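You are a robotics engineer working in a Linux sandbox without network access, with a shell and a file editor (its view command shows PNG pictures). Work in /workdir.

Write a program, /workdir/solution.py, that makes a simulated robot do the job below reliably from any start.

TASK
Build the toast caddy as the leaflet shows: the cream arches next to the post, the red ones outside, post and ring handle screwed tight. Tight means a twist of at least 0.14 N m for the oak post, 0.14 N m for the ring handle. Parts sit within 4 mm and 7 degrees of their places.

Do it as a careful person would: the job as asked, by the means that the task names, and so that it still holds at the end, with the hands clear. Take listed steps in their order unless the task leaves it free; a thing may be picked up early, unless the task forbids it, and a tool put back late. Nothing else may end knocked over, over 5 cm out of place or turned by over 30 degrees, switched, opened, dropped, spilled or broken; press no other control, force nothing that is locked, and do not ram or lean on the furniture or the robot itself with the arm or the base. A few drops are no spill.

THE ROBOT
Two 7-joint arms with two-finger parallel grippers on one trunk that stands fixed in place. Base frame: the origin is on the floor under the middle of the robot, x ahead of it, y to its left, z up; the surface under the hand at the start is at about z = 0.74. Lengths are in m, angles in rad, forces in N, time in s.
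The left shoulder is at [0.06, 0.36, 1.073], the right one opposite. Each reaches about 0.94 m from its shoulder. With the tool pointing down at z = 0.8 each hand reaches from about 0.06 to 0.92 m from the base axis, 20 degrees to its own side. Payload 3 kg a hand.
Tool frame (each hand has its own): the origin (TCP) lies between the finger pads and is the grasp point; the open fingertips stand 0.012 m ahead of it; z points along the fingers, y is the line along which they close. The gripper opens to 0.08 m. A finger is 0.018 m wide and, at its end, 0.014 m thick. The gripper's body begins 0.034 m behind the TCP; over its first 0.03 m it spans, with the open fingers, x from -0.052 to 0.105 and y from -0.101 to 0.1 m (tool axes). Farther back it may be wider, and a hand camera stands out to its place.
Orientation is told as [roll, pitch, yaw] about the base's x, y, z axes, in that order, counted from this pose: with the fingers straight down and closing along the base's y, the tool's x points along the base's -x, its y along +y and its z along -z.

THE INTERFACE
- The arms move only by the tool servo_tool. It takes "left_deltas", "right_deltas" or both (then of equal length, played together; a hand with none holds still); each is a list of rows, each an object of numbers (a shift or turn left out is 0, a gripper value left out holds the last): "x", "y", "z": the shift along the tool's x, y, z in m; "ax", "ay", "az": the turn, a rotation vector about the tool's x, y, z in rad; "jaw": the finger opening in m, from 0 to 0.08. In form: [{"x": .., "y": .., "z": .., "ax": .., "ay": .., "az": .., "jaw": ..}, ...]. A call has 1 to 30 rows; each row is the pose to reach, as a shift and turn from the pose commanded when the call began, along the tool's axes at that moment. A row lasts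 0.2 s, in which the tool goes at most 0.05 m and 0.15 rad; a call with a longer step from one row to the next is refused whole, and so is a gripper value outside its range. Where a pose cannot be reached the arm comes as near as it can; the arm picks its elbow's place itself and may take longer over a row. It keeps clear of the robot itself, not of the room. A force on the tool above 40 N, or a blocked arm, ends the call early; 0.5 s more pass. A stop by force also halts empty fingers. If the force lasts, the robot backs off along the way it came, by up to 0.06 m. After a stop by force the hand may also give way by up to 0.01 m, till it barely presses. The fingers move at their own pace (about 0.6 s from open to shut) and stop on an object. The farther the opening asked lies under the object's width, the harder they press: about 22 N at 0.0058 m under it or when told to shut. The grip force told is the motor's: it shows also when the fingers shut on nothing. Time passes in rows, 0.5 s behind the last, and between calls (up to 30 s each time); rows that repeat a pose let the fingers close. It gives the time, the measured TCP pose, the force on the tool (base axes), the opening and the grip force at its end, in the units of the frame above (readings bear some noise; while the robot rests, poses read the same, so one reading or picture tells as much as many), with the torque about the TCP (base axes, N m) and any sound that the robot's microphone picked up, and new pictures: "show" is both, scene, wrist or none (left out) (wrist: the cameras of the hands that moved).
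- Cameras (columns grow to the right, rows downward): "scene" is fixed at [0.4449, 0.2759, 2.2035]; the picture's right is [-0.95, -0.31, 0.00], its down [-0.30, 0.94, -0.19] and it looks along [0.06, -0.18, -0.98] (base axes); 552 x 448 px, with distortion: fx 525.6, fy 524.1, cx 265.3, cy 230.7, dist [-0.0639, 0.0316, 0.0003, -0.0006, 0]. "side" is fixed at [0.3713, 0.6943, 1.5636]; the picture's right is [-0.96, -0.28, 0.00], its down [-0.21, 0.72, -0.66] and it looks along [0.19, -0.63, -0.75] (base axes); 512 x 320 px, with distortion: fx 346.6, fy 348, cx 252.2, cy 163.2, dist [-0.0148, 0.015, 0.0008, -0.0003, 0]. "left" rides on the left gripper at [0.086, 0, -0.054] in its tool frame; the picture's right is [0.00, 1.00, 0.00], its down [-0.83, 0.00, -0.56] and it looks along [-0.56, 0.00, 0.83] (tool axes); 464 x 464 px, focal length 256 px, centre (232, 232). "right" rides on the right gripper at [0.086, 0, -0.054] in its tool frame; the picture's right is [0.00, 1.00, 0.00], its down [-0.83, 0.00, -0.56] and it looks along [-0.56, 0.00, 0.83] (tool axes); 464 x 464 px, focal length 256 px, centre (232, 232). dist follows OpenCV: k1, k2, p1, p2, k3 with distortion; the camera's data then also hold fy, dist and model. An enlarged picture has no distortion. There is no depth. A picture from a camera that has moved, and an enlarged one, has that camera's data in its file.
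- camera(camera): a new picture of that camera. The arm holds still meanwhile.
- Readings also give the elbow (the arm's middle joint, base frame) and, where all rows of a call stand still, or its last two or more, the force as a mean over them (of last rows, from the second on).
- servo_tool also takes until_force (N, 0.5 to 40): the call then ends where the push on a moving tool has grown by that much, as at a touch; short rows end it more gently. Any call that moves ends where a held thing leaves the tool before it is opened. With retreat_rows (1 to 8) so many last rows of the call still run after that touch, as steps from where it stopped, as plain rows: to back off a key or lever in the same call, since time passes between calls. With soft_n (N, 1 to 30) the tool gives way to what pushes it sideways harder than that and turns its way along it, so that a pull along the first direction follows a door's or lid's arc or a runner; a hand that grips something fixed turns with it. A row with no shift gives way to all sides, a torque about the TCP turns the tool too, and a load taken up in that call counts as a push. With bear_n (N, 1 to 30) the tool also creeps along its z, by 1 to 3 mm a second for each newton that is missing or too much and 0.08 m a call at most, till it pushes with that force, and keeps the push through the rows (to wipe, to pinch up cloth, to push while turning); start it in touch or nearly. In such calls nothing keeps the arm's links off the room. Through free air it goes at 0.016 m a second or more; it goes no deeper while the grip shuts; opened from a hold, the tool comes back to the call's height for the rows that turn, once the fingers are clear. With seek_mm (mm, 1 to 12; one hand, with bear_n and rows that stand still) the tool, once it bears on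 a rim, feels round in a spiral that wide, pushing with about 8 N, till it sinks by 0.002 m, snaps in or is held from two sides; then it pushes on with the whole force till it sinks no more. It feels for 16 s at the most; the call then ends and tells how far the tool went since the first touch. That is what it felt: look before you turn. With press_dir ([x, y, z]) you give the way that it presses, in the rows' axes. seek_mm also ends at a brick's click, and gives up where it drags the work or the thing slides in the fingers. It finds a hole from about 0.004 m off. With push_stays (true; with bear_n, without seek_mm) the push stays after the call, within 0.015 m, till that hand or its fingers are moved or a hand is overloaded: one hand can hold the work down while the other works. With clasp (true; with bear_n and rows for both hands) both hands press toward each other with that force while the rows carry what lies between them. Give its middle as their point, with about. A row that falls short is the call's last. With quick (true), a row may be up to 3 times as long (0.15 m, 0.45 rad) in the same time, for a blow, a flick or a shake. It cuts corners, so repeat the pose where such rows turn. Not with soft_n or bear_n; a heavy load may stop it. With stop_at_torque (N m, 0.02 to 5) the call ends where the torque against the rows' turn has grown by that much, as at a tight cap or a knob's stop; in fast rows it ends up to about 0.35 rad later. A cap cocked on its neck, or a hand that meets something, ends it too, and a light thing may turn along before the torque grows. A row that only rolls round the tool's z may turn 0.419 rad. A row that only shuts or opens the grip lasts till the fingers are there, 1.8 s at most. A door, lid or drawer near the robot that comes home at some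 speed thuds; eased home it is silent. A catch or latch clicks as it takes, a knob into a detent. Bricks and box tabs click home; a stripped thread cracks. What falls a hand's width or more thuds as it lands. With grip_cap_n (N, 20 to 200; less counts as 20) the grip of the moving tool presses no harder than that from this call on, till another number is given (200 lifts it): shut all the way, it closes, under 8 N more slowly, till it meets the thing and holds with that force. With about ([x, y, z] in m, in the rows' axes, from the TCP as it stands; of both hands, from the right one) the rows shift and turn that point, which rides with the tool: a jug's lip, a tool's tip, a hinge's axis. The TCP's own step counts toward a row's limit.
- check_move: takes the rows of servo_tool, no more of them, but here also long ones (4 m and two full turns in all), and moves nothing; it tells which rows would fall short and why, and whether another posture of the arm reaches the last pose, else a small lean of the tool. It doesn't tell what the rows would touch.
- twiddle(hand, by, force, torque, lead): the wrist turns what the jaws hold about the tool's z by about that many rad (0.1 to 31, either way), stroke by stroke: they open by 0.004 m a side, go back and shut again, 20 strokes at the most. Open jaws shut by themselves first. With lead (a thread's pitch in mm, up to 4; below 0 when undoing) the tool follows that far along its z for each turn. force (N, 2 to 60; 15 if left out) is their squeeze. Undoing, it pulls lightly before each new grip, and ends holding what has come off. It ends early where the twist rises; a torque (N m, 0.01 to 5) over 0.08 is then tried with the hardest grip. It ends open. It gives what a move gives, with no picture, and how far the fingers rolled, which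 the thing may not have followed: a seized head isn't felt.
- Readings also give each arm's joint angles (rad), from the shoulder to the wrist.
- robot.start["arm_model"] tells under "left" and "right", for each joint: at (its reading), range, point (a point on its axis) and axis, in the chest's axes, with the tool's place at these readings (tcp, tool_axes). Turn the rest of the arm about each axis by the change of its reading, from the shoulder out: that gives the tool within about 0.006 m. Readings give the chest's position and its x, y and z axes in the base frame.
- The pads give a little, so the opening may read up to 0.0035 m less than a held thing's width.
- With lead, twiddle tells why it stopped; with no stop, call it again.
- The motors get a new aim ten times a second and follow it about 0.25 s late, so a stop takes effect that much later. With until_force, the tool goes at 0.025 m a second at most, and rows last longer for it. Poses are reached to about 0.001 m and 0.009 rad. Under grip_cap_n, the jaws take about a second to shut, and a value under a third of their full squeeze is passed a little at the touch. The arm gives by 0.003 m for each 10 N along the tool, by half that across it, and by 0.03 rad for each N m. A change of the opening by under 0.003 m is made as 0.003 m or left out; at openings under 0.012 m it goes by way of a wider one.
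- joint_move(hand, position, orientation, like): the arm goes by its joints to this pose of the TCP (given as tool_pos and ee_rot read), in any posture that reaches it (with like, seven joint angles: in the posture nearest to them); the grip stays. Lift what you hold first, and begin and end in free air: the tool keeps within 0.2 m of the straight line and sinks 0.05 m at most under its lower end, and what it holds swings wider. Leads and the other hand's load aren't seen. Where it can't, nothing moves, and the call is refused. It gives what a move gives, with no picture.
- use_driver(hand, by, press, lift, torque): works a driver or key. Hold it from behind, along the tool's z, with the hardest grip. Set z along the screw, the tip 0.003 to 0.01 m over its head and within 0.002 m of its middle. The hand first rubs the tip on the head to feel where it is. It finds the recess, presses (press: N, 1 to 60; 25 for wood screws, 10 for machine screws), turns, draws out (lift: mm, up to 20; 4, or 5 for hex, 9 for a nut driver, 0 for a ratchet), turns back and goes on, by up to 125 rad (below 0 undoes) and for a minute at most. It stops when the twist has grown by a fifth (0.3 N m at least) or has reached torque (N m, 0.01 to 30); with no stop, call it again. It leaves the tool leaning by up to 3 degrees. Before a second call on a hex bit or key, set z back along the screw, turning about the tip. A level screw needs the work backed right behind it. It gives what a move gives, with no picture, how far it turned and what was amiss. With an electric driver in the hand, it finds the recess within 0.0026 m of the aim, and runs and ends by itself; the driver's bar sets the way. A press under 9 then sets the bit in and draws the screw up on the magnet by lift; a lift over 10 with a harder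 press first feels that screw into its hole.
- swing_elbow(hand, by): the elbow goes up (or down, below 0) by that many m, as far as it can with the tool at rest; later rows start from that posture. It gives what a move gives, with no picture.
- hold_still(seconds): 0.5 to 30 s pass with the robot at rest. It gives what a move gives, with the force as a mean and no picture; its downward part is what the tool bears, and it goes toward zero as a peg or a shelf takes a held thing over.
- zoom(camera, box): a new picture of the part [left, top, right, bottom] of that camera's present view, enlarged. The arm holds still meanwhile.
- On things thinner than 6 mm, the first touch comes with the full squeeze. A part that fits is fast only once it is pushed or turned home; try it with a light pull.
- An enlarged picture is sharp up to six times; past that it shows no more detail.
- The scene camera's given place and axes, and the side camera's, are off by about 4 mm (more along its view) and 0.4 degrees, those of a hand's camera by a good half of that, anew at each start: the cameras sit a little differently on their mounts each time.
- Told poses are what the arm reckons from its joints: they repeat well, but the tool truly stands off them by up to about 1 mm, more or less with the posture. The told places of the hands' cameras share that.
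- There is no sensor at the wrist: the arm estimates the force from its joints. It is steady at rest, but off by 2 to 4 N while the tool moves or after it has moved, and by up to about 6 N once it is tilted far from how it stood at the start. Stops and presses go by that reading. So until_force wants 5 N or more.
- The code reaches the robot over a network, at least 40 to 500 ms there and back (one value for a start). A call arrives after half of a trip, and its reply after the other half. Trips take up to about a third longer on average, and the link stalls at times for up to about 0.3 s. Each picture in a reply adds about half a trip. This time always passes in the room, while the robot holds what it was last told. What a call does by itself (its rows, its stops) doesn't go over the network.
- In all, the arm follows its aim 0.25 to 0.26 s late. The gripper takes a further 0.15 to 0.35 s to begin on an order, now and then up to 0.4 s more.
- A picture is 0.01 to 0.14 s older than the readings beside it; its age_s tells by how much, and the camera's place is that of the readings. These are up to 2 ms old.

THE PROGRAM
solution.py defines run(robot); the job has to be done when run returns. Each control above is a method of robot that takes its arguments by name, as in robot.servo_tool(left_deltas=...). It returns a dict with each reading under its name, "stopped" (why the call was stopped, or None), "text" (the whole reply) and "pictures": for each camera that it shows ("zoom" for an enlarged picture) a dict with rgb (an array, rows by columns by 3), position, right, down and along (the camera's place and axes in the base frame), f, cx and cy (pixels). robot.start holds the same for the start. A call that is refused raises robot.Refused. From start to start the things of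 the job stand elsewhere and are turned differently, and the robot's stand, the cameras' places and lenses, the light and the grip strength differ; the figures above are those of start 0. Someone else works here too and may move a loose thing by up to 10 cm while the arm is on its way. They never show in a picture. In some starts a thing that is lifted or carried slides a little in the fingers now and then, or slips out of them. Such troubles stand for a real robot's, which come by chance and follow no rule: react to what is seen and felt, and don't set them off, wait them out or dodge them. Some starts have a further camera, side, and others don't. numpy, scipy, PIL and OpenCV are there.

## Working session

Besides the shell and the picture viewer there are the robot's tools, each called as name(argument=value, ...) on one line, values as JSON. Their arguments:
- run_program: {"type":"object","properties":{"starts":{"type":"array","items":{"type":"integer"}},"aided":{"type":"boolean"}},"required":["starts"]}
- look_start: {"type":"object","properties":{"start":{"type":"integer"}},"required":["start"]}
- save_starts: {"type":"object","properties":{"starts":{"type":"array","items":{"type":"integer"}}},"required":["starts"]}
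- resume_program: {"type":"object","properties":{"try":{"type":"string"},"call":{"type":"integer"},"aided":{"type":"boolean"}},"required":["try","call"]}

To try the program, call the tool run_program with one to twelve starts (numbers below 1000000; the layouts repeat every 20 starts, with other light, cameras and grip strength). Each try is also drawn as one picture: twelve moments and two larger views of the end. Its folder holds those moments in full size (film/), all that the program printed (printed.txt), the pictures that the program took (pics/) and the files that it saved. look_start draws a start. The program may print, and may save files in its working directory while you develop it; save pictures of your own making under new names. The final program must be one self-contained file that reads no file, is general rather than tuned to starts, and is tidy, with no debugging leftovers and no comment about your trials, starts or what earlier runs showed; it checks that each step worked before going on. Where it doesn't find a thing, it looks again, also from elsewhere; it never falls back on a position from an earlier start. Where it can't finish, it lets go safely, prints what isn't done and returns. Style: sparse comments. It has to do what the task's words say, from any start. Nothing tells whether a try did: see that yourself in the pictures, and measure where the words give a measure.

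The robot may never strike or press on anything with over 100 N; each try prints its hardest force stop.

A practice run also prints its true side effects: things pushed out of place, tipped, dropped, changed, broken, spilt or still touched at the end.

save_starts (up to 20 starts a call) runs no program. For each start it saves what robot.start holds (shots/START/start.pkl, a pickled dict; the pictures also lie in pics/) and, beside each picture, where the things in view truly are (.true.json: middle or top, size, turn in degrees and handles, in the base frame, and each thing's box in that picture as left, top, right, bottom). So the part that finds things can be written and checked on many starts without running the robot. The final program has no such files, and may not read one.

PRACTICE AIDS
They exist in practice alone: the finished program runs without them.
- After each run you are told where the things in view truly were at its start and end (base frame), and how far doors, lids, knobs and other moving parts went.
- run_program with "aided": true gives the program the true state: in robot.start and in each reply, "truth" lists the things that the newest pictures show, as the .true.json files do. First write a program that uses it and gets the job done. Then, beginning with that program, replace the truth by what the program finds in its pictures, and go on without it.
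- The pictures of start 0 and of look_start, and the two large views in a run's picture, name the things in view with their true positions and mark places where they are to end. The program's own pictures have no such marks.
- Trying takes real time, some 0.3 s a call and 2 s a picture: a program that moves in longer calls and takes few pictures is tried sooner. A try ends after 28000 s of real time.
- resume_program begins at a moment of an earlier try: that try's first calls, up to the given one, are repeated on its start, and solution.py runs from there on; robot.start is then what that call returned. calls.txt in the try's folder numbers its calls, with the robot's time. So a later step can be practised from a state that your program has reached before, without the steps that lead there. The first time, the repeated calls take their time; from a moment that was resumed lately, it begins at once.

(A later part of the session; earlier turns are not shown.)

```bash
cd /workdir/dev && cat p1.py p3.py
```

```text
"""Builds the toast caddy: post, crumb trays, cream arches, red arches, pots, ring handle."""
from collections import namedtuple
from copy import copy
from functools import partial
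from itertools import islice, product, takewhile

import cv2
import numpy as np
from scipy.ndimage import binary_closing, binary_dilation, binary_opening, distance_transform_edt
from scipy.optimize import least_squares
from scipy.spatial import cKDTree
from scipy.spatial.transform import Rotation

TABLE, BOARD = 0.740, 0.748
UP = np.array([0.0, 0.0, 1.0])


class Trouble(Exception):
    """A step did not work."""


def best_first(items):
    return sorted(items, key=lambda item: -item[0])


# ---------------------------------------------------------------- geometry

def turn(vector):
    return Rotation.from_rotvec(vector).as_matrix()


def rotvec(R):
    return Rotation.from_matrix(R).as_rotvec()


def pose(p=(0, 0, 0), R=None):
    T = np.eye(4)
    T[:3, 3] = p
    if R is not None:
        T[:3, :3] = R
    return T


def shift(x=0.0, y=0.0, z=0.0):
    return pose((x, y, z))


def rx(a):
    return pose(R=turn([a, 0, 0]))


def ry(a):
    return pose(R=turn([0, a, 0]))


def rz(a):
    return pose(R=turn([0, 0, a]))


def inv(T):
    return pose(-T[:3, :3].T @ T[:3, 3], T[:3, :3].T)


def apply(T, points):
    return np.asarray(points) @ T[:3, :3].T + T[:3, 3]


def unit(v):
    return v / np.maximum(np.linalg.norm(v, axis=-1, keepdims=True), 1e-12)


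def yaw_of(T):
    return np.arctan2(T[1, 0], T[0, 0])


def gap(A, B):
    return np.linalg.norm(A[:3, 3] - B[:3, 3]), np.linalg.norm(rotvec(A[:3, :3].T @ B[:3, :3]))


def swing(a, b):
    """Rotation vector of the shortest turn from direction a to direction b."""
    axis = np.cross(a, b)
    return unit(axis) * np.arctan2(np.linalg.norm(axis), a @ b)


DOWN = ry(np.pi)
LENS = pose((0.0856, 0, -0.0547), np.array([[0, -0.827, -0.562], [1, 0, 0], [0, -0.562, 0.827]]))


def tool_down(p, yaw=0.0, pitch=0.0):
    return pose(p) @ rz(yaw) @ ry(pitch) @ DOWN


def looking_at(point, distance, yaw=0.0, pitch=0.0):
    """Tool pose that has the point in the middle of the hand's picture."""
    T = tool_down((0, 0, 0), yaw, pitch)
    return pose(point - apply(T @ LENS, [0, 0, distance])) @ T


# ---------------------------------------------------------------- arms

class Arm:
    def __init__(self, job, name):
        self.job, self.robot, self.name = job, job.robot, name
        self.side = 1 if name == "left" else -1
        start = self.robot.start
        model = start["arm_model"][name]
        chest = pose(start["chest position"], np.array(start["chest axes"]).T)
        self.q0 = np.array(model["at"])
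        self.limits = np.array(model["range"])
        self.points = apply(chest, model["point"])
        self.axes = np.array(model["axis"]) @ chest[:3, :3].T
        self.tcp0 = chest @ pose(model["tcp"], np.array(model["tool_axes"]).T)
        self.sense = int(np.sign(self.axes[6] @ self.tcp0[:3, 2]))
        self.mount, self.cast = np.zeros(6), np.zeros(2)
        self.home = tool_down((0.42, 0.42 * self.side, 1.08))
        self.load = self.grip = self.grasp = None

    def read(self, what):
        return np.array(self.job.state[f"{self.name}_{what}"])

    @property
    def tool(self):
        R = Rotation.from_euler("xyz", self.read("ee_rot")).as_matrix()
        return pose(self.read("tool_pos"), R) @ DOWN

    @property
    def width(self):
        return float(self.read("gripper_width"))

    @property
    def joints(self):
        return self.read("joint angles")

    @property
    def wound(self):
        """The shoulder or the wrist has turned itself round, which costs reach."""
        return np.abs(self.joints - self.solve(self.tool)[0])[[2, 4]].max() > 1.3

    def forward(self, q):
        T, points, axes = np.eye(4), [], []
        turns = turn(self.axes * (q - self.q0)[:, None])
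        for point, axis, R in zip(self.points, self.axes, turns):
            points.append(apply(T, point))
            axes.append(T[:3, :3] @ axis)
            T = T @ pose(point - R @ point, R)
        return T @ self.tcp0, np.array(points), np.array(axes)

    def solve(self, goal):
        """Joint angles with the elbow up, and how far they are from the arm's limits."""
        q = self.q0.copy()
        q[[2, 4]] = 0
        reach = goal[:2, 3] - self.points[0, :2]
        q[0] = np.arctan2(reach[1], reach[0]) * self.axes[0, 2]
        T = self.forward(q)[0]
        upright = turn(swing(T[:3, 2], goal[:3, 2])) @ T[:3, :3]
        q[6] += rotvec(goal[:3, :3] @ upright.T) @ goal[:3, 2] * self.sense
        for _ in range(25):
            T, points, axes = self.forward(q)
            error = np.r_[goal[:3, 3] - T[:3, 3], 0.3 * rotvec(goal[:3, :3] @ T[:3, :3].T)]
            if np.linalg.norm(error) < 5e-4:
                break
            J = np.r_[np.cross(axes, T[:3, 3] - points).T, 0.3 * axes.T] * [1, 1, 0.4, 1, 1, 1, 1]
            step = J.T @ np.linalg.solve(J @ J.T + 1e-4 * np.eye(6), error) * [1, 1, 0.4, 1, 1, 1, 1]
            q += step * min(1, 0.5 / np.abs(step).max())
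        else:
            return q, -1.0
        middle = self.limits[6].mean()
        q[6] = middle + (q[6] - middle + np.pi) % (2 * np.pi) - np.pi
        margin = np.minimum(q - self.limits[:, 0], self.limits[:, 1] - q)
        margin[3] -= 0.35
        return q, margin.min()

    def winding(self, q):
        """How far the wrist may still roll clockwise, and the other way."""
        return np.abs(self.limits[6] - q[6])[::-self.sense] - 0.3

    def path(self, goals, speed=1.0):
        """Poses of single rows through the goals; the wrist rolls the way its joint allows."""
        T, wrist, poses = self.tool, self.joints[6], []
        for goal in goals:
            lean = swing(T[:3, 2], goal[:3, 2])
            roll = rotvec((turn(lean) @ T[:3, :3]).T @ goal[:3, :3])[2]
            move = goal[:3, 3] - T[:3, 3]
            if abs(roll) > 0.3 or np.linalg.norm(move[:2]) > 0.1:
                end = self.solve(goal)[0][6]
                roll += 2 * np.pi * np.round((self.sense * (end - wrist) - roll) / (2 * np.pi))
                wrist = end
            angle = np.hypot(np.linalg.norm(lean), roll)
            count = int(np.ceil(max(np.linalg.norm(move) / 0.048, angle / 0.14, 1e-3) / speed))
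            for s in np.arange(1, count + 1) / count:
                poses.append(pose(T[:3, 3] + s * move, turn(s * lean) @ T[:3, :3]) @ rz(s * roll))
            T = goal
        return poses

    def spheres(self, T, q, rolling=False):
        """Centres and radii of spheres that enclose the hand and the arm."""
        links = self.forward(q)[1]
        hand = [(0, y, -0.07) for y in (-0.07, 0, 0.07)]
        hand += [(0, -0.03, -0.01), (0, 0.03, -0.01), (0.08, 0, -0.06), (0, 0, -0.07)]
        centres = np.r_[np.linspace(links[1], links[3], 4), np.linspace(links[3], links[5], 7),
                        np.linspace(links[5], apply(T, [0, 0, -0.14]), 3), apply(T, hand)]
        return centres, np.r_[[0.07] * 14, [0.045] * 3, [0.03] * 3, 0.115 * rolling]

    def rows(self, origin, poses, jaw=None):
        rows, last = [], np.zeros(3)
        for T in poses:
            D = inv(origin) @ T
            r = rotvec(D[:3, :3])
            last = min(r, r - 2 * np.pi * unit(r), key=lambda v: np.linalg.norm(v - last))
            rows.append(dict(zip(("x", "y", "z", "ax", "ay", "az"), map(float, np.r_[D[:3, 3], last]))))
            if jaw is not None:
                rows[-1]["jaw"] = float(np.clip(jaw, 0, 0.08))
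        return rows

    def reaches(self, *goals):
        poses = self.path(goals)
        rows = self.rows(self.tool, poses[::-(len(poses) // 12 + 1)][::-1])
        try:
            text = self.robot.check_move(**{self.name + "_deltas": rows})["text"]  #D
            if "short" in text: note("    no reach", self.name, goals[-1][:3, 3] * 1e3, goals[-1][:3, 2], self.solve(goals[-1])[1], text[:140], text[140:280])  #D
            return "short" not in text  #D
            return "short" not in self.robot.check_move(**{self.name + "_deltas": rows})["text"]
        except self.robot.Refused:
            return False

    def play(self, poses, jaw=None, **options):
        """Runs the rows; false if they ended at a touch that was felt for."""
        origin, stopped = self.tool, None
        for k in range(0, len(poses), 30):
            rows = self.rows(origin, poses[k:k + 30], jaw)
            stopped = self.job.call("servo_tool", **{self.name + "_deltas": rows}, **options)["stopped"]
            origin = poses[k:k + 30][-1]
            if stopped:
                break
        if stopped and "until_force" not in options:
            raise Trouble(f"the {self.name} hand was stopped")
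        return not stopped

    def feel(self):
        if self.load and self.width < 0.45 * self.grasp.width:
            part, self.load = self.load, None
            part.T = self.tool @ self.grip
            part.T[2, 3] -= part.floor - TABLE - 0.01
            raise Trouble(f"the {part.kind.name} slipped out of the fingers")

    def go(self, *goals, jaw=None, speed=1.0, **options):
        return self.play(self.path(goals, speed), jaw, **options)

    def jaw(self, width):
        self.play([self.tool], width)
        return self.width


# ---------------------------------------------------------------- grasps and clearance

# A grasp is a tool pose in the part's frame. One without a cost only picks up: the other hand must take over.
Grasp = namedtuple("Grasp", "pose width opening cost")
# A pinch is a place for the pads, to be reached from any side. Without a closing line, the part is round there.
Pinch = namedtuple("Pinch", "point closing width ease")
Plan = namedtuple("Plan", "score arm part grasp pick fits")
X, Y = np.eye(3)[:2]


def grip_pose(point, along, closing):
    return pose(point, np.c_[np.cross(closing, along), closing, along])


def grasps(point, along, closing, width, opening, *costs):
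    """A grasp one way round, or with two costs both ways."""
    return [Grasp(grip_pose(point, along, way * closing), width, opening, cost) for way, cost in zip((1, -1), costs)]


def leaning(angle):
    return np.array([np.sin(angle), 0, np.cos(angle)])


def on_arch(height, angle):
    """The point of an arch's outer rim that faces this way."""
    t = np.arctan2(0.059 * np.sin(angle), 0.047 * np.cos(angle))
    return np.array([0.059 * np.sin(t), 0, height - 0.047 + 0.047 * np.cos(t)])


def arch_grasps(height):
    return [grasp for a, cost in ((0, 0.1), (0.3, 0.1), (0.45, 0), (0.6, 0.1))
            for grasp in grasps(on_arch(height, a) + 0.002 * leaning(a), -leaning(a), Y, 0.005, 0.018, cost, cost + 0.25)]


def arch_pinches(height):
    angles = (-1.5, -1.1, -0.7, -0.35, 0, 0.35, 0.7, 1.1, 1.5)
    sites = [(on_arch(height, a) - 0.007 * leaning(a), leaning(a)) for a in angles]
    sites += [(np.array([x, 0, z]), X) for x in (-0.052, 0.052) for z in np.arange(0.009, height - 0.06, 0.02)]
    return [pinch for point, normal in sites for pinch in (Pinch(point, normal, 0.014, 0), Pinch(point, Y, 0.005, 0.2))]


POT_GRASPS = (grasps(0.034 * UP, -UP, Y, 0.052, 0.07, 0) + grasps(0.038 * UP, -UP, Y, 0.052, 0.062, 0.2)
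              + grasps(0.034 * UP, -leaning(0.35), Y, 0.052, 0.066, 0.5, 0.5))
GRASPS = {TALL: arch_grasps(0.095), LOW: arch_grasps(0.074), BUTTER: POT_GRASPS, JAM: POT_GRASPS,
          TRAY: [grasp for x, lean, cost in ((0, 0, 0), (0.015, 0, 0.1), (0.015, 0.3, 0.25), (-0.015, 0.3, 0.3))
                 for grasp in grasps((x, 0, 0.017 + 0.005 * lean), -leaning(lean), Y, 0.046, 0.06, cost, cost)],
          POST: grasps(0.102 * UP, -UP, Y, 0.025, 0.045, 0),
          RING: grasps(0.06 * UP, -UP, Y, 0.0075, 0.024, 0) + grasps(0.04 * UP, -UP, X, 0.052, 0.072, 0.6)}

POT_PINCHES = [Pinch(z * UP, None, 0.052, -20 * z) for z in (0.006, 0.02, 0.033)]
PINCHES = {TALL: arch_pinches(0.095), LOW: arch_pinches(0.074), BUTTER: POT_PINCHES, JAM: POT_PINCHES,
           TRAY: [Pinch((x, 0, 0.0075), Y, 0.046, -10 * abs(x)) for x in (-0.026, -0.013, 0, 0.013, 0.026)]
           + [Pinch((0, y, 0.0075), X, 0.074, -10 * abs(y)) for y in (-0.01, 0, 0.01)]
           + [Pinch((0, y, 0.0075), UP, 0.015, -1) for y in (-0.018, 0.018)],
           POST: [Pinch(z * UP, None, 0.025, -10 * abs(z - 0.045)) for z in np.linspace(0.006, 0.106, 9)],
           RING: [Pinch(z * UP, None, 0.025, 70 * (z - 0.007)) for z in (0.002, 0.007)]
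           + [Pinch(0.04 * UP, leaning(a), 0.052, -0.7) for a in (0.97, 1.57, 2.17)]
           + [Pinch(0.04 * UP + 0.022 * leaning(a), closing, 0.0075, -1.2)
              for a in np.linspace(-2, 2, 9) for closing in (leaning(a), Y)]}


def pinch_grasps(part):
    """Grasps from above for a part as it lies, drawn back so far that the fingertips clear the floor; each with its ease."""
    up, floor = part.T[2, :3], part.floor - part.T[2, 3]
    rounds = [apply(rz(np.arctan2(up[1], up[0]) + k * np.pi / 8), Y) for k in range(8)]
    for point, line, width, ease in PINCHES[part.kind]:
        opening = min(width + 0.014, 0.08)
        ends = box((-0.009, 0.009), (-opening / 2 - 0.014, opening / 2 + 0.014), (0.012,))
        for closing in (way * c for c in (rounds if line is None else [line]) for way in (1, -1) if abs(c @ up) < 0.65):
            for lean in (0, -0.25, 0.25, -0.5, 0.5, -0.8, 0.8):
                along = turn(lean * closing) @ unit(closing * (closing @ up) - up)
                tips = apply(grip_pose(point, along, closing), ends)
                back = np.clip((floor + 0.003 - (tips @ up).min()) / -(along @ up), 0, 0.008)
                grasp = Grasp(grip_pose(point - back * along, along, closing), width, opening, None)
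                yield grasp, ease - 0.7 * abs(lean) - abs(closing @ up)


# How high over its place a part first meets something, how high at most it may be let go, and the step in feeling for it.
ENTRY = {TALL: (0.018, 0.011, 0.00065), LOW: (0.018, 0.011, 0.00065), TRAY: (0.013, 0.002, 0.0009),
         BUTTER: (0.008, 0.0055, 0.0012), JAM: (0.008, 0.0055, 0.0012),
         POST: (0.012, 0.006, 0.0008), RING: (0.012, 0.006, 0.0008)}
RACK = [box((s * 0.039, s * 0.065), (-0.025, 0.025), (0, 0.018)) for s in (1, -1)]
SHUT = box((-0.009, 0.009), (-0.0155, 0.0155), (-0.034, 0.012))
CLOUDS = {"base": cloud(BASE_PIECES + POT_RINGS + STUD, 0.005), "rack": cloud(RACK, 0.004),
          "leaflet": cloud(LEAFLET, 0.012, 30000)}


def hand_pieces(width):
    return finger_pieces(width) + PALM


def distance(points, pieces):
    """From the nearest point to the pieces' bounding boxes; below zero inside."""
    low, high = np.array([p.min(0) for p in pieces]), np.array([p.max(0) for p in pieces])
    points = points[np.all((points > low.min(0) - 0.03) & (points < high.max(0) + 0.03), axis=1)]
    d = np.maximum(low - points[:, None], points[:, None] - high)
    return np.min(np.linalg.norm(np.maximum(d, 0), axis=2) + np.minimum(d.max(2), 0), initial=0.03)


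def clearance(points, T, width, floor=TABLE):
    """Room round the fingers, and round the rest of the hand."""
    local = apply(inv(T), points)
    fingers = [box((-0.009, 0.009), (s * width / 2, s * (width / 2 + thick)), z) for s in (1, -1)
               for thick, z in ((0.014, (0.012, -0.009)), (0.018, (-0.009, -0.015)), (0.025, (-0.015, -0.036)))]
    tips, body = (apply(T, np.concatenate(pieces))[:, 2].min() - floor for pieces in (fingers, PALM))
    return min(distance(local, fingers), tips + 0.002), min(distance(local, PALM), body - 0.012)


def rating(arm, points, poses, width, floor=TABLE):
    """How good it is to have the hand at these poses; None if they are blocked or out of reach."""
    if poses[0][2, 2] > -0.55:
        return None
    fingers = body = 1.0
    for T in poses:
        fingers, body = np.minimum((fingers, body), clearance(points, T, width, floor))
        if fingers < -0.0025 or body < 0.002:
            return None
    margin = arm.solve(poses[0])[1]
    if margin < -0.3:
        return None
    room = min(fingers, 0.005) * 150 + min(fingers, 0) * 300 + min(body, 0.016) * 70
    return room + min(margin, 0.4) * 2 - 0.3 * poses[0][2, 2]


def apart(a, b):
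    """Room between two sets of spheres."""
    return (np.linalg.norm(a[0][:, None] - b[0], axis=2) - a[1][:, None] - b[1]).min()


def raised(T, z):
    return shift(z=max(0, z - T[2, 3])) @ T


class Part:
    """A part with its pose; known is false from the first touch until it has been seen at rest again."""

    def __init__(self, kind, T):
        self.kind, self.T, self.origin = kind, T, T
        self.known, self.upset, self.tight = True, False, False
        self.turned, self.twists = 0.0, []

    @property
    def centre(self):
        return apply(self.T, self.kind.centre)

    @property
    def points(self):
        return apply(self.T, self.kind.cloud)

    @property
    def pieces(self):
        return moved(self.kind.pieces, self.T)

    @property
    def floor(self):
        return max(self.points[:, 2].min(), TABLE - 0.002)
```

```bash
cd /workdir/dev && cat p2.py
```

```text
# ---------------------------------------------------------------- shapes, as lists of convex pieces

def box(x, y, z):
    return np.array([[a, b, c] for a in x for b in y for c in z], float)


def circle(r, z, n=32):
    a = np.arange(n) * 2 * np.pi / n
    return np.c_[r * np.cos(a), r * np.sin(a), np.full(n, z)]


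def cylinder(r, z0, z1):
    return np.r_[circle(r, z0), circle(r, z1)]


def rounded(x, y, r, z):
    corner = circle(r, z, 16)
    return np.concatenate([corner[(4 * k + np.arange(5)) % 16] + [sx * (x - r), sy * (y - r), 0]
                           for k, (sx, sy) in enumerate(((1, 1), (-1, 1), (-1, -1), (1, -1)))])


def chain(sections):
    return [np.r_[a, b] for a, b in zip(sections, sections[1:])]


def arch_pieces(height):
    def section(c, s, z):
        return np.array([[a * c, y, z + b * s] for a, b in ((0.059, 0.047), (0.045, 0.033)) for y in (-0.0025, 0.0025)])
    bow = [section(np.cos(a), np.sin(a), height - 0.047) for a in np.linspace(0, np.pi, 15)]
    return chain([section(1, 0, 0), *bow, section(-1, 0, 0)])


def ring_pieces():
    tube = circle(0.0037, 0, 10) + [0.022, 0, 0]
    return chain([apply(shift(z=0.040) @ ry(a), tube) for a in np.linspace(0, 2 * np.pi, 21)])


def finger_pieces(width):
    pieces = []
    for s in (1, -1):
        def section(half, inner, outer, z):
            return box((-half, half), (s * (width / 2 + inner), s * (width / 2 + outer)), (z,))
        pieces += chain([section(0.009, 0, 0.014, 0.012), section(0.009, 0, 0.014, -0.007)])
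        pieces += chain([section(0.0105, 0.008, 0.0145, -0.007), section(0.0105, 0.012, 0.025, -0.025),
                         section(0.0105, 0.006, 0.025, -0.036)])
    return pieces


PALM = [box((-0.021, 0.021), (-0.101, 0.101), (-0.034, -0.11)), box((-0.052, -0.02), (-0.015, 0.015), (-0.04, -0.078)),
        box((0.068, 0.106), (-0.014, 0.014), (-0.034, -0.075)), box((0.03, 0.08), (-0.006, 0.006), (-0.06, -0.1)),
        cylinder(0.046, -0.1, -0.25), box((-0.06, 0.06), (-0.09, 0.09), (-0.11, -0.16))]


def moved(pieces, T):
    return [apply(T, piece) for piece in pieces]


def cloud(pieces, spacing, count=4000):
    """Points spread through convex pieces, about so far apart."""
    rng, points = np.random.default_rng(0), []
    for piece in pieces:
        corners = piece[rng.integers(len(piece), size=(count, 3))]
        inner = np.einsum("nk,nkd->nd", rng.dirichlet([0.6] * 3, count), corners)
        points.append(np.r_[piece, inner])
    points = np.concatenate(points)
    return points[np.unique(np.round(points / spacing), axis=0, return_index=True)[1]]


class Kind:
    """A sort of thing: pieces with their materials (None: a mirror), sharp rims, and the ways in which it can lie."""

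    def __init__(self, name, pieces, materials, rests, rims=(), spins=2, sure=0.3):
        self.name, self.pieces, self.rests, self.rims, self.sure = name, pieces, rests, rims, sure
        self.spins = [rz(2 * np.pi * k / spins) for k in range(spins)]
        self.materials = [materials] * len(pieces) if isinstance(materials, str) else materials
        corners = np.concatenate(pieces)
        self.centre = (corners.min(0) + corners.max(0)) / 2
        self.radius = np.linalg.norm(corners - self.centre, axis=1).max()
        self.cloud = cloud(pieces, max(0.003, self.radius / 30))
        self.shown = [(piece, material) for piece, material in zip(pieces, self.materials) if material]
        self.samples = {}
        for material in dict.fromkeys(m for _, m in self.shown):
            points = cloud([0.75 * p + 0.25 * p.mean(0) for p, m in self.shown if m == material], 0.002, 300)
            self.samples[material] = np.random.default_rng(0).permutation(points)[:40]


STANDING = [np.eye(4)]
TALL = Kind("cream arch", arch_pieces(0.095), "cream", STANDING + [rx(np.pi / 2)])
LOW = Kind("red arch", arch_pieces(0.074), "red", STANDING + [rx(np.pi / 2)])
POST = Kind("oak post", [cylinder(0.0125, 0, 0.016), cylinder(0.0125, 0.016, 0.112), cylinder(0.003, 0.112, 0.124)],
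            ["brass", "wood", "steel"], STANDING + [rx(np.pi / 2)], [circle(0.0125, 0.112)], 16, 0.11)
TRAY_RIM = rounded(0.037, 0.023, 0.005, 0.015)
TRAY = Kind("crumb tray", [TRAY_RIM, np.r_[TRAY_RIM, TRAY_RIM * [1, 1, 0]]], ["steel", None], STANDING)
POT = [np.r_[circle(0.023, 0), circle(0.0251, 0.0009), cylinder(0.026, 0.003, 0.04)]]
BUTTER, JAM = (Kind(name, POT, material, STANDING + [rx(np.pi / 2), rx(np.pi)], [circle(0.0225, 0.04)], 16)
               for name, material in (("butter pot", "brass"), ("jam pot", "blue")))
BUTTER.samples["brass"] = np.r_[circle(0.0235, 0.018, 20), circle(0.0235, 0.034, 20)]
RING = Kind("ring handle", [cylinder(0.0125, 0, 0.016)] + ring_pieces(), "brass", [rx(1.7)] + STANDING)
ARCHES, SCREWED, HOLLOW = (TALL, LOW), (POST, RING), (TRAY, BUTTER, JAM)
LEAFLET = [np.r_[box((-0.004, 0.19), (-0.21, 0.21), (0,)), box((0.13,), (-0.21, 0.21), (0.265,))]]

# The base's frame lies on the table under the stud, x along the base.
DECK, RAIL, SEAT = 0.012, 0.030, 0.018
SLOTS, TRAY_X, POT_X = (0.040, 0.062, 0.084, 0.106), 0.073, 0.153
RAILS = [box((-0.12, 0.12), (s * 0.039, s * 0.0645), (DECK, RAIL)) for s in (1, -1)]
BASE_PIECES = [box((-0.188, 0.188), (-0.068, 0.068), (0, DECK))] + RAILS
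POT_RINGS = [piece + [s * POT_X, 0, 0] for s in (1, -1) for piece in chain([
    apply(rz(a), box((0.0274, 0.031), (0,), (DECK, DECK + 0.008))) for a in np.linspace(0, 2 * np.pi, 17)])]
STUD = [cylinder(0.016, DECK, SEAT), cylinder(0.004, SEAT, RAIL)]


def base_edges():
    """Points on the base's upper edges, and the directions from them onto the bright top faces."""
    points, inward = [], []

    def line(a, b, z, n, toward):
        for p in np.linspace(a, b, n):
            points.append([*p, z])
            inward.append([*toward, 0])

    for sx in (1, -1):
        for sy in (1, -1):
            for x in SLOTS:
                for s in (1, -1):
                    side, end = sx * x + s * 0.003, sy * 0.052 + s * 0.0078
                    line((side, sy * 0.047), (side, sy * 0.057), RAIL, 3, (s, 0))
                    line((sx * x - 0.001, end), (sx * x + 0.001, end), RAIL, 2, (0, s))
            line((sx * 0.008, sy * 0.039), (sx * 0.115, sy * 0.039), RAIL, 6, (0, sy))
            line((sx * 0.12, sy * 0.043), (sx * 0.12, sy * 0.061), RAIL, 3, (-sx, 0))
            line((sx * 0.042, sy * 0.0243), (sx * 0.104, sy * 0.0243), DECK + 0.003, 4, (0, sy))
            line((sx * TRAY_X + sy * 0.0384, -0.018), (sx * TRAY_X + sy * 0.0384, 0.018), DECK + 0.003, 4, (sy, 0))
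        for r, s in ((0.0274, 1), (0.031, -1)):
            for p in circle(1, 0, 20):
                line(p[:2] * r + [sx * POT_X, 0], p[:2] * r + [sx * POT_X, 0], DECK + 0.008, 1, s * p[:2])
    return np.array(points), np.array(inward, float)


BASE_POINTS, BASE_INWARD = base_edges()


# ---------------------------------------------------------------- pictures

# Ranges of log(red / green) and log(green / blue), with the softness of their borders.
MATERIALS = {"wood": (0.13, 0.40, 0.22, 0.62, 0.03), "cream": (-0.07, 0.16, 0.045, 0.26, 0.04),
             "red": (0.36, 3, -0.15, 0.36, 0.04), "steel": (-0.13, 0.09, -0.12, 0.085, 0.02),
             "paper": (-0.06, 0.10, -0.05, 0.16, 0.02), "brass": (-0.3, 0.7, 0.56, 4, 0.04),
             "blue": (-1.5, 0.0, -2, -0.15, 0.03), "teal": (-1, -0.22, -0.14, 0.12, 0.03)}
WOOD = np.array([0.225, 0.33])
FALLEN = np.r_[[0.005] * 3, [0.1] * 3]


def sample(image, uv):
    """Interpolated values at pixel positions; zero outside."""
    grid = (uv.reshape(-1, 2) - 0.5).astype(np.float32)
    count = len(grid)
    grid = np.r_[grid, np.zeros((-count % 1024, 2), np.float32)].reshape(-1, 1024, 2)
    values = cv2.remap(image, np.clip(grid, -9, 9999), None, cv2.INTER_LINEAR)
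    return values.reshape(-1, *image.shape[2:])[:count].reshape(*uv.shape[:-1], *image.shape[2:])


class Sight:
    """What a camera at some pose can see."""

    def __init__(self, lens, f=256.0, middle=(232, 232), shape=(464, 464)):
        self.lens, self.f, self.middle = lens, f, np.array(middle)
        self.depth = np.full(shape, 9, np.float32)
        self.free = np.ones(shape, np.float32)
        self.free[[0, 1, -2, -1]] = self.free[:, [0, 1, -2, -1]] = 0

    def project(self, points, lens=None):
        lens = self.lens if lens is None else lens
        local = (points - lens[:3, 3]) @ lens[:3, :3]
        return local[..., :2] / np.maximum(local[..., 2:], 0.01) * self.f + self.middle

    def scale(self, points):
        """Metres a pixel."""
        return np.maximum((points - self.lens[:3, 3]) @ self.lens[:3, 2], 0.01) / self.f

    def ground(self, uv, z):
        rays = np.c_[(uv - self.middle) / self.f, np.ones(len(uv))] @ self.lens[:3, :3].T
        return self.lens[:3, 3] + rays * ((z - self.lens[2, 3]) / np.minimum(rays[:, 2], -0.05))[:, None]

    def draw(self, pieces):
        """Depth picture of convex pieces, each at the depth of its middle."""
        image = np.full(self.free.shape, 9, np.float32)
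        depths = [float((piece.mean(0) - self.lens[:3, 3]) @ self.lens[:3, 2]) for piece in pieces]
        for depth, piece in best_first(zip(depths, pieces)):
            if depth > 0.02:
                hull = cv2.convexHull(np.clip((self.project(piece) - 0.5) * 16, -1e5, 1e5).astype(np.int32))
                cv2.fillConvexPoly(image, hull, depth, shift=4)
        return image

    def grown(self, pieces, margin):
        size = 2 * int(margin * self.f) + 1
        return cv2.erode(self.draw(pieces), np.ones((size, size), np.uint8))

    def hide(self, pieces, margin=0.008):
        self.free = self.free * (self.grown(pieces, margin) > 8)

    def behind(self, pieces):
        """The same view, with these things known to stand in it."""
        other = copy(self)
        other.depth = np.minimum(self.depth, self.grown(pieces, 0.005))
        return other

    def shows(self, points):
        uv = self.project(points)
        return (sample(self.free, uv) > 0.99) & (self.scale(points) * self.f < sample(self.depth, uv))


class View(Sight):
    def __init__(self, picture, arm):
        u, _, vt = np.linalg.svd(np.c_[picture["right"], picture["down"], picture["along"]])
        self.arm, self.told = arm, pose(picture["position"], u @ vt)
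        super().__init__(nudged(self.told, np.zeros(3), arm.mount), picture["f"],
                         (picture["cx"], picture["cy"]), picture["rgb"].shape[:2])
        self.rgb = cv2.GaussianBlur(picture["rgb"].astype(np.float32), (0, 0), 0.7)
        log = np.log(self.rgb + 6)
        self.light = log.mean(2)
        self.tint = log[..., :2] - log[..., 1:]
        self.masks = {}
        palm = box((-0.021, 0.021), (-0.08, 0.08), (-0.033, -0.04))
        self.hide(moved(finger_pieces(arm.width) + [palm], self.told @ inv(LENS)), 0.025)

    def mask(self, material):
        if material == "table" and material not in self.masks:
            top = cv2.erode(np.uint8(self.mask("wood") + self.mask("teal") > 0.5), np.ones((9, 9), np.uint8))
            self.masks[material] = np.zeros_like(self.light)
            if top.any():
                cv2.fillConvexPoly(self.masks[material], cv2.convexHull(cv2.findNonZero(top)), 1)
        if material not in self.masks:
            a0, a1, b0, b1, soft = MATERIALS[material]
            tint = self.tint - self.arm.cast
            inside = np.minimum(tint - [a0, b0], [a1, b1] - tint).min(2)
            self.masks[material] = np.clip(0.5 + inside / (2 * soft), 0, 1).astype(np.float32)
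        return self.masks[material]


def outline(view, kind, T):
    """Points on a thing's outline (in its own frame), their outward normals in the picture, and their materials."""
    lens = inv(T) @ view.lens
    spacing = max(2.5, kind.radius / view.scale(apply(T, kind.centre)) / 14)
    points, normals, materials = [], [], []
    for piece, material in [*kind.shown, *((rim, "") for rim in kind.rims if lens[2, 3] > rim[0, 2] + 0.02)]:
        uv = view.project(piece, lens)
        order = cv2.convexHull(uv.astype(np.float32), returnPoints=False)[:, 0]
        order = np.r_[order, order[0]]
        steps = np.diff(uv[order], axis=0)
        arc = np.r_[0, np.cumsum(np.linalg.norm(steps, axis=1))]
        at = np.linspace(0, arc[-1], int(np.clip(arc[-1] / spacing, 4, 200)) + 1)[:-1] + 1e-6
        k = np.clip(np.searchsorted(arc, at) - 1, 0, len(steps) - 1)
        s = ((at - arc[k]) / np.maximum(arc[k + 1] - arc[k], 1e-9))[:, None]
        points.append(piece[order[k]] * (1 - s) + piece[order[k + 1]] * s)
        normals.append(unit(steps[k] @ [[0, -1], [1, 0]]))
        materials += [material] * len(k)
    points, normals, materials = np.concatenate(points), np.concatenate(normals), np.array(materials)
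    uv = view.project(points, lens)
    outer = sample(view.draw([apply(T, piece) for piece, _ in kind.shown]), uv + 2 * normals) > 6
    keep = (outer | (materials == "")) & view.shows(apply(T, points))
    return points[keep], normals[keep], materials[keep]


def strongest(response, offsets, reach):
    """Place and height of each row's best peak, near ones preferred."""
    peaks = (response[:, 1:-1] >= response[:, :-2]) & (response[:, 1:-1] >= response[:, 2:])
    k = np.argmax(response[:, 1:-1] * peaks * np.exp(-0.7 * (offsets[1:-1] / reach) ** 2), axis=1) + 1
    a, b, c = (response[np.arange(len(k)), k + d] for d in (-1, 0, 1))
    fine = np.clip(0.5 * (a - c) / np.minimum(a - 2 * b + c, -1e-9), -0.5, 0.5)
    return offsets[k] + fine * (offsets[1] - offsets[0]), b * peaks[np.arange(len(k)), k - 1]


def probe(view, world, normals, reach):
    """Pixel positions across edges, their offsets, and the reach in pixels."""
    reach = max(2.0, reach / np.median(view.scale(world)))
    offsets = np.arange(-np.ceil(reach) - 1, np.ceil(reach) + 2)
    return view.project(world)[:, None] + offsets[:, None] * normals[:, None], offsets, reach


def slope(image, uv, normals):
    along = normals @ [[0, 1.5], [-1.5, 0]]
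    return sum(sample(image, uv + (normals + k * along)[:, None]) - sample(image, uv - (normals - k * along)[:, None])
               for k in (-1, 0, 1)) / 3


class Match:
    """Model points with the edge places found for them in one view."""

    def __init__(self, view, points, normals, uv, found, weight):
        self.view, self.points, self.normals, self.weight = view, points, normals, weight
        self.target = uv + found[:, None] * normals

    def misses(self, T, lens=None):
        world = apply(T, self.points)
        return ((self.view.project(world, lens) - self.target) * self.normals).sum(1) * self.view.scale(world)


def match_thing(view, kind, T, reach):
    points, normals, materials = outline(view, kind, T)
    if len(points) < 6:
        return None
    uv, offsets, reach = probe(view, apply(T, points), normals, reach)
    response = np.sqrt(np.linalg.norm(slope(view.rgb, uv, normals), axis=2) / 60)
    for material in set(materials) - {""}:
        own, mask = materials == material, view.mask(material)
< truncated lines 305-371 >
....arange(-0.55, 0.55, cell)
    grid = np.stack(np.meshgrid(xs, ys, indexing="ij"), -1)
    slopes = {}
    for z in set(BASE_POINTS[:, 2]):
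        total, seen = 0, 0
        for view in views:
            uv = view.project(np.dstack([grid, np.full(grid.shape[:2], TABLE + z)]))
            light = cv2.GaussianBlur(sample(view.light, uv), (0, 0), 0.6)
            free = cv2.erode(sample(view.free, uv), np.ones((5, 5), np.uint8))
            wood = cv2.dilate(sample(view.mask("wood"), uv), np.ones((3, 3), np.uint8))
            total, seen = total + np.tanh(np.array(np.gradient(light)) / 0.15) * free * wood, seen + free
        slopes[z] = (total / np.maximum(seen, 1)).astype(np.float32)
    best, pad = (0, None), 100
    for yaw in np.radians(np.arange(-90, 90, 1.5)):
        cells = np.round(apply(rz(yaw), BASE_POINTS)[:, :2] / cell).astype(int) + pad
        score = np.zeros((len(xs) - 2 * pad, len(ys) - 2 * pad), np.float32)
        for (i, j), z, (a, b, _) in zip(cells, BASE_POINTS[:, 2], apply(rz(yaw), BASE_INWARD)):
            gx, gy = slopes[z][:, i:i + score.shape[0], j:j + score.shape[1]]
            score += np.float32(a) * gx + np.float32(b) * gy
        i, j = np.unravel_index(score.argmax(), score.shape)
        if score[i, j] > best[0]:
            best = score[i, j], shift(xs[i + pad], ys[j + pad], TABLE) @ rz(yaw)
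    return fit_base(views, best[1]) if best[0] else (None, 0.0)


def find_loaded(views, base, fitted):
    """Where a base has gone whose edges are largely hidden, from the parts that it carries."""
    rng, count = np.random.default_rng(4), 20000
    masks = {kind: [{m: small_patches(view, kind, m) for m in kind.samples} for view in views] for kind, _ in fitted}

    def marks(poses):
        return sum(coverage(views, masks[kind], kind, poses @ place) for kind, place in fitted)

    poses = base @ poses_from(rng.uniform(-0.11, 0.11, (count, 3)) * [1, 1, 0], np.outer(rng.normal(0, 0.3, count), UP))
    poses = poses[np.argsort(-marks(poses))[:30]]
    poses, score = climb(marks, poses, np.zeros(3), [0.006, 0.006, 0, 0, 0, 0.05], (2, 1, 0.5, 0.25), 60)
    T = poses[score.argmax()]
    pieces = [piece for kind, place in fitted for piece in moved(kind.pieces, T @ place)]
    return fit_base([view.behind(pieces) for view in views], T)


def calibrate(views, base):
    """Find how a hand's camera sits on its mount, from views of the base."""
    arm = views[0].arm
    fits = [fit_base([view], base, (0.005, 0.005, 0.005, 0.01, 0.01, 0.02), (0.006, 0.004, 0.002, 0.0012)) for view in views]
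    matches = [match_base(view, T, 0.001) for view, (T, share) in zip(views, fits) if share > 0.3]
    spread = np.r_[[0.003] * 3, [0.005] * 3, 0.01, 0.01, 0.0007, 3e-4, 3e-4, 0.03, ([5e-4] * 3 + [1e-3] * 3) * len(matches)]

    def misses(x):
        steps = (x * spread).reshape(-1, 6)
        T, out = nudged(base, np.zeros(3), steps[1]), [x]
        for m, error in zip(matches, steps[2:]):
            r = m.misses(T, nudged(m.view.told, np.zeros(3), steps[0] + error)) / 3e-4
            out.append(np.sign(r) * np.sqrt(0.4 * m.weight * np.log1p(r ** 2)))
        return np.concatenate(out)

    steps = (least_squares(misses, np.zeros(len(spread))).x * spread).reshape(-1, 6)
    arm.mount = steps[0]
    return nudged(base, np.zeros(3), steps[1]), len(matches)


def find_leaflet(views):
    """The tent's foot is a straight edge between paper and table, of known length."""
    rng = np.random.default_rng(0)
    along = np.linspace(-0.2, 0.2, 17)
    paper = np.c_[np.full(17, 0.002), along, np.full(17, 0.004)]
    front = paper * [-4, 1, 0]
    ends = box((0, 0.01), (-0.23, -0.222, 0.222, 0.23), (0,))

    def marks(places):
        poses = turns_about(UP, places[:, 2])
        poses[:, :3, 3] = np.c_[places[:, :2], np.full(len(places), TABLE)]
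        total = 0
        for view in views:
            a, b, c = (view.project(spread_over(poses, points)) for points in (paper, front, ends))
            edge = sample(view.mask("paper"), a) * sample(view.mask("wood"), b)
            total = total + ((edge - 0.4) * sample(view.free, a) * sample(view.free, b)).sum(1)
            total = total - (sample(view.mask("paper"), c) * sample(view.free, c)).sum(1)
        return total

    places = rng.uniform([0.55, -0.4, -0.6], [1.05, 0.4, 0.6], (30000, 3))
    for size in (1, 0.5, 0.25):
        places = places[np.argsort(-marks(places))[:20]].repeat(100, 0)
        places += rng.normal(0, size, (2000, 3)) * [0.005, 0.03, 0.03]
    score = marks(places)
    x, y, yaw = places[score.argmax()]
    return shift(x, y, TABLE) @ rz(yaw) if score.max() > 4 else None


def find_boards(views):
    """Points just under the top of the drying boards."""
    grid = np.mgrid[0.1:1.0:0.006, -0.8:0.8:0.006, BOARD:BOARD + 1].transpose(1, 2, 3, 0)[:, :, 0]
    votes = sum(sample(view.mask("teal") - view.mask("wood"), view.project(grid)) * view.shows(grid) for view in views)
    return grid[binary_closing(binary_opening(votes > 0.5, np.ones((3, 3))), np.ones((15, 15)))] - 0.002 * UP


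def poses_from(shifts, turns):
    poses = np.tile(np.eye(4), (*shifts.shape[:-1], 1, 1))
    poses[..., :3, 3], poses[..., :3, :3] = shifts, turn(turns.reshape(-1, 3)).reshape(*turns.shape, 3)
    return poses


def turns_about(axis, angles):
    return poses_from(np.zeros((len(angles), 3)), np.outer(angles, axis))


def spread_over(poses, points):
    return points @ poses[:, :3, :3].transpose(0, 2, 1) + poses[:, None, :3, 3]


def small_patches(view, kind, material):
    """The material's mask over the table, without areas that are too broad for this kind of thing."""
    mask = view.mask(material) * view.free
    if material == "wood":
        return mask
    broad = 0.08 if kind in HOLLOW else 0.045
    size = int(broad * view.f / (view.lens[2, 3] - TABLE - 0.03)) | 1
    mask = mask - cv2.morphologyEx(cv2.blur(mask, (3, 3)), cv2.MORPH_OPEN, np.ones((size, size), np.uint8))
    return np.maximum(mask, 0) * view.mask("table")


def coverage(views, masks, kind, poses, strict=True):
    """For each pose, how well the thing's inside shows its own colours."""
    score = 1.0
    for material, points in kind.samples.items():
        world, hit, seen = spread_over(poses, points), 0, 0
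        for view, own in zip(views, masks):
            shown = view.shows(world)
            hit, seen = hit + (sample(own[material], view.project(world)) * shown).mean(1), seen + shown.mean(1)
        share = hit / np.maximum(seen, 0.6)
        trim = len(kind.samples) > 1 and material != "wood"
        score = score * (1 - 0.7 * (1 - np.tanh(3 * share)) * np.minimum(seen + strict, 1) if trim else share)
    return score


def flanks(views, poses, blur):
    """For each pose of the post, which has the table's colour, how clearly its long edges show."""
    axis, total, seen = spread_over(poses, np.outer(np.linspace(0.022, 0.106, 7), UP)), 0, 0
    for view in views:
        side, shown = unit(np.cross(poses[:, None, :3, 2], axis - view.lens[:3, 3])), view.shows(axis)
        for way in (side, -side):
            inner, outer = (sample(view.rgb, view.project(axis + (0.0125 + d) * way)) for d in (-blur, blur))
            total, seen = total + (np.tanh(np.linalg.norm(inner - outer, axis=2) / 30) * shown).mean(1), seen + shown.mean(1)
    return total / np.maximum(seen, 2)


def proposals(view, masks, kind, rests, rng, tries=3000):
    """Random resting poses that put a point of the thing on a pixel of its colour."""
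    for material in (m for m in kind.samples if m != "wood"):
        pixels = np.argwhere(cv2.blur(masks[material], (2, 2)) > 0.6)[:, ::-1] + 0.0
        pixels = pixels[np.all(np.abs(view.ground(pixels, TABLE + 0.02)[:, :2] - [0.6, 0]) < [0.42, 0.8], axis=1)]
        for rest in rests if len(pixels) else ():
            T = turns_about(UP, rng.uniform(-np.pi, np.pi, tries)) @ rest
            T[:, 2, 3] = rng.choice([TABLE, BOARD], tries) - apply(rest, kind.cloud)[:, 2].min()
            points = np.einsum("nij,nj->ni", T[:, :3, :3], rng.choice(kind.samples[material], tries)) + T[:, :3, 3]
            T[:, :3, 3] += view.ground(rng.choice(pixels, tries), points[:, 2]) - points
            yield T


def climb(marks, poses, centre, spread, sizes, count):
    """Random search round each pose for a better mark; spread is along and about the pose's own axes."""
    rng = np.random.default_rng(2)
    for size in sizes:
        steps = rng.normal(0, size, (len(poses), count, 6)) * spread
        steps[:, 0] = 0
        trials = poses[:, None] @ poses_from(centre + steps[..., :3], steps[..., 3:]) @ pose(-centre)
        score = marks(trials.reshape(-1, 4, 4)).reshape(len(poses), count)
        poses = trials[np.arange(len(poses)), score.argmax(1)]
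    return poses, score.max(1)


def find(views, kind, rests, count):
    """Resting poses at which things of this kind show, best first, each with a mark from 0 to 1."""
    rng = np.random.default_rng(1)
    masks = [{m: small_patches(view, kind, m) for m in kind.samples} for view in views]
    poses = [T for view, own in zip(views, masks) for T in proposals(view, own, kind, rests, rng)]
    if not poses:
        return []
    poses, marks = np.concatenate(poses), partial(coverage, views, masks, kind)
    score, found = marks(poses), []
    for _ in range(2 * count + 3 * len(rests) + 5):
        if score.max() < 0.2:
            break
        T = poses[score.argmax()]
        near = 0.015 if kind in ARCHES and T[2, 2] > 0.9 else 0.022
        score[(np.linalg.norm(poses[:, :3, 3] - T[:3, 3], axis=1) < near) & (np.abs(poses[:, 2, 2] - T[2, 2]) < 0.5)] = 0
        upright = np.abs(T[2, :3]) > 0.8
        spread = np.r_[0.08 * kind.radius * ~upright, 0.2 * upright]
        T = climb(marks, T[None], kind.centre, spread, (1, 0.6, 0.4, 0.25), 200)[0][0]
        T, share = fit_thing(views, kind, T, slack(kind, T), (0.008, 0.005, 0.003))
        usual = abs(T[2, 2] - rests[0][2, 2]) < 0.6
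        found.append((share * marks(T[None])[0] * (1 if usual else 0.8), T))
    best = []
    for mark, T in best_first(found):
        if all(np.linalg.norm(apply(T, kind.centre) - apply(other, kind.centre)) > 0.017 for _, other in best):
            best.append((mark, T))
    return best[:count]


def find_fallen(views, kind, others, near, reach):
    """Poses of any tilt at which the thing shows, with marks; starts from the space that has its colours in all views."""
    rng, cell = np.random.default_rng(3), 0.004
    masks = [{m: small_patches(view, kind, m) for m in kind.samples} for view in views]
    low, high = near[:2] - reach, near[:2] + reach
    grid = np.mgrid[low[0]:high[0]:cell, low[1]:high[1]:cell, TABLE + 0.002:TABLE + 0.16:cell].transpose(1, 2, 3, 0)
    shown, taken, away = [view.shows(grid) for view in views], np.zeros(grid.shape[:3], bool), {}

    def cells(points):
        index = np.round((points - grid[0, 0, 0]) / cell).astype(int)
        return tuple(np.moveaxis(np.clip(index, 0, np.array(taken.shape) - 1), -1, 0))

    taken[cells(others)] = True
    taken = binary_dilation(taken)
    for material in (m for m in kind.samples if m != "wood"):
        hit = sum(sample(own[material], view.project(grid)) * s for view, own, s in zip(views, masks, shown))
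        filled = (hit > np.maximum(0.6 * sum(shown), 1.3)) & ~taken
        if filled.any():
            away[material] = distance_transform_edt(~filled) * cell
    if not away:
        return []

    def closeness(poses):
        score = 0
        for material, distances in away.items():
            world = spread_over(poses, kind.samples[material][:24])
            weight = 0.2 if kind is POST and material == "steel" else 1
            score = score + weight * (np.exp(-distances[cells(world)] / 0.008) * (world[..., 2] > TABLE - 0.004)).mean(1)
        if kind is POST:
            score = score * flanks(views, poses, 0.003) * (poses[:, 2, 3] + 0.11 * poses[:, 2, 2] > TABLE + 0.005)
        return score

    def marks(poses):
        world = spread_over(poses, kind.cloud[::len(kind.cloud) // 40])
        score = coverage(views, masks, kind, poses) * (~taken[cells(world)] & (world[..., 2] > TABLE - 0.004)).mean(1)
        return score * np.tanh(2 * flanks(views, poses, 0.0015)) if kind is POST else score

    count, material = 30000, next(iter(away))
    poses = turns_about(UP, rng.uniform(-np.pi, np.pi, count)) @ rng.choice(kind.rests, count)
    poses = poses @ poses_from(np.zeros((count, 3)), rng.normal(0, 1, (count, 3)) * rng.choice([0.05, 0.4, 1.2], (count, 1)))
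    poses[:, :3, 3] = rng.choice(grid[away[material] == 0], count)
    poses = poses @ poses_from(-rng.choice(kind.samples[material], count), np.zeros((count, 3)))
    poses = poses[np.argsort(-closeness(poses))[:300]]
    poses, _ = climb(closeness, poses, kind.centre, FALLEN, (2, 1.5, 1, 0.7), 40)
    poses, score = climb(marks, poses, kind.centre, FALLEN, (0.8, 0.5), 20)
    found = []
    for _ in range(12):
        T = poses[score.argmax()]
        alike = np.abs(poses[:, :3, 2] @ T[:3, 2]) > 0.96
        close = np.linalg.norm(spread_over(poses, kind.centre[None])[:, 0] - apply(T, kind.centre), axis=1) < 0.012
        score[alike & close] = 0
        T = climb(marks, T[None], kind.centre, FALLEN, (0.6, 0.4, 0.25), 150)[0][0]
        for way in [T] + [nudged(T, kind.centre, np.r_[0, 0, 0, np.pi, 0, 0])] * (kind in (BUTTER, JAM)):
            if kind is TRAY and way[2, 2] < 0:
                way = nudged(way, TRAY_RIM.mean(0), np.r_[0, 0, 0, np.pi, 0, 0])
            way, share = fit_thing(views, kind, way, FALLEN, (0.007, 0.005, 0.003, 0.002, 0.0012))
            found.append((share * marks(way[None])[0], way))
    return found


def track(views, kind, guess, spread, centre=None):
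    """The pose near a guess at which a thing shows best, with its mark."""
    centre = kind.centre if centre is None else centre
    masks = [{m: view.mask(m) for m in kind.samples} for view in views]

    def marks(poses):
        steps = pose(-centre) @ inv(guess) @ poses @ pose(centre)
        steps = np.c_[steps[:, :3, 3], rotvec(steps[:, :3, :3])] / spread
        return coverage(views, masks, kind, poses, False) - 0.004 * (steps ** 2).sum(1)

    found = []
    for start, trust in ((guess, 1.15), (climb(marks, guess[None], centre, spread, (1.5, 1, 0.6, 0.3), 300)[0][0], 1)):
        T, share = fit_thing(views, kind, start, spread, (0.005, 0.003, 0.002, 0.001, 0.001), guess, centre)
        mark = share * coverage(views, masks, kind, T[None], False)[0]
        found.append((trust * mark * share, mark, T))
    return max(found, key=lambda item: item[0])[1:]


def slack(kind, T):
    """How loosely a resting thing's guess is held in a fit, along and about its own axes."""
    upright = np.abs(T[2, :3]) > 0.8
    held_up = kind in (TALL, LOW, POST) and T[2, 2] > 0.9
    spin = 0.05 if held_up else 0.2
    return np.r_[np.where(upright, 0.003, 0.007), np.where(upright, spin, 0.02 if held_up else 0.12)]
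```

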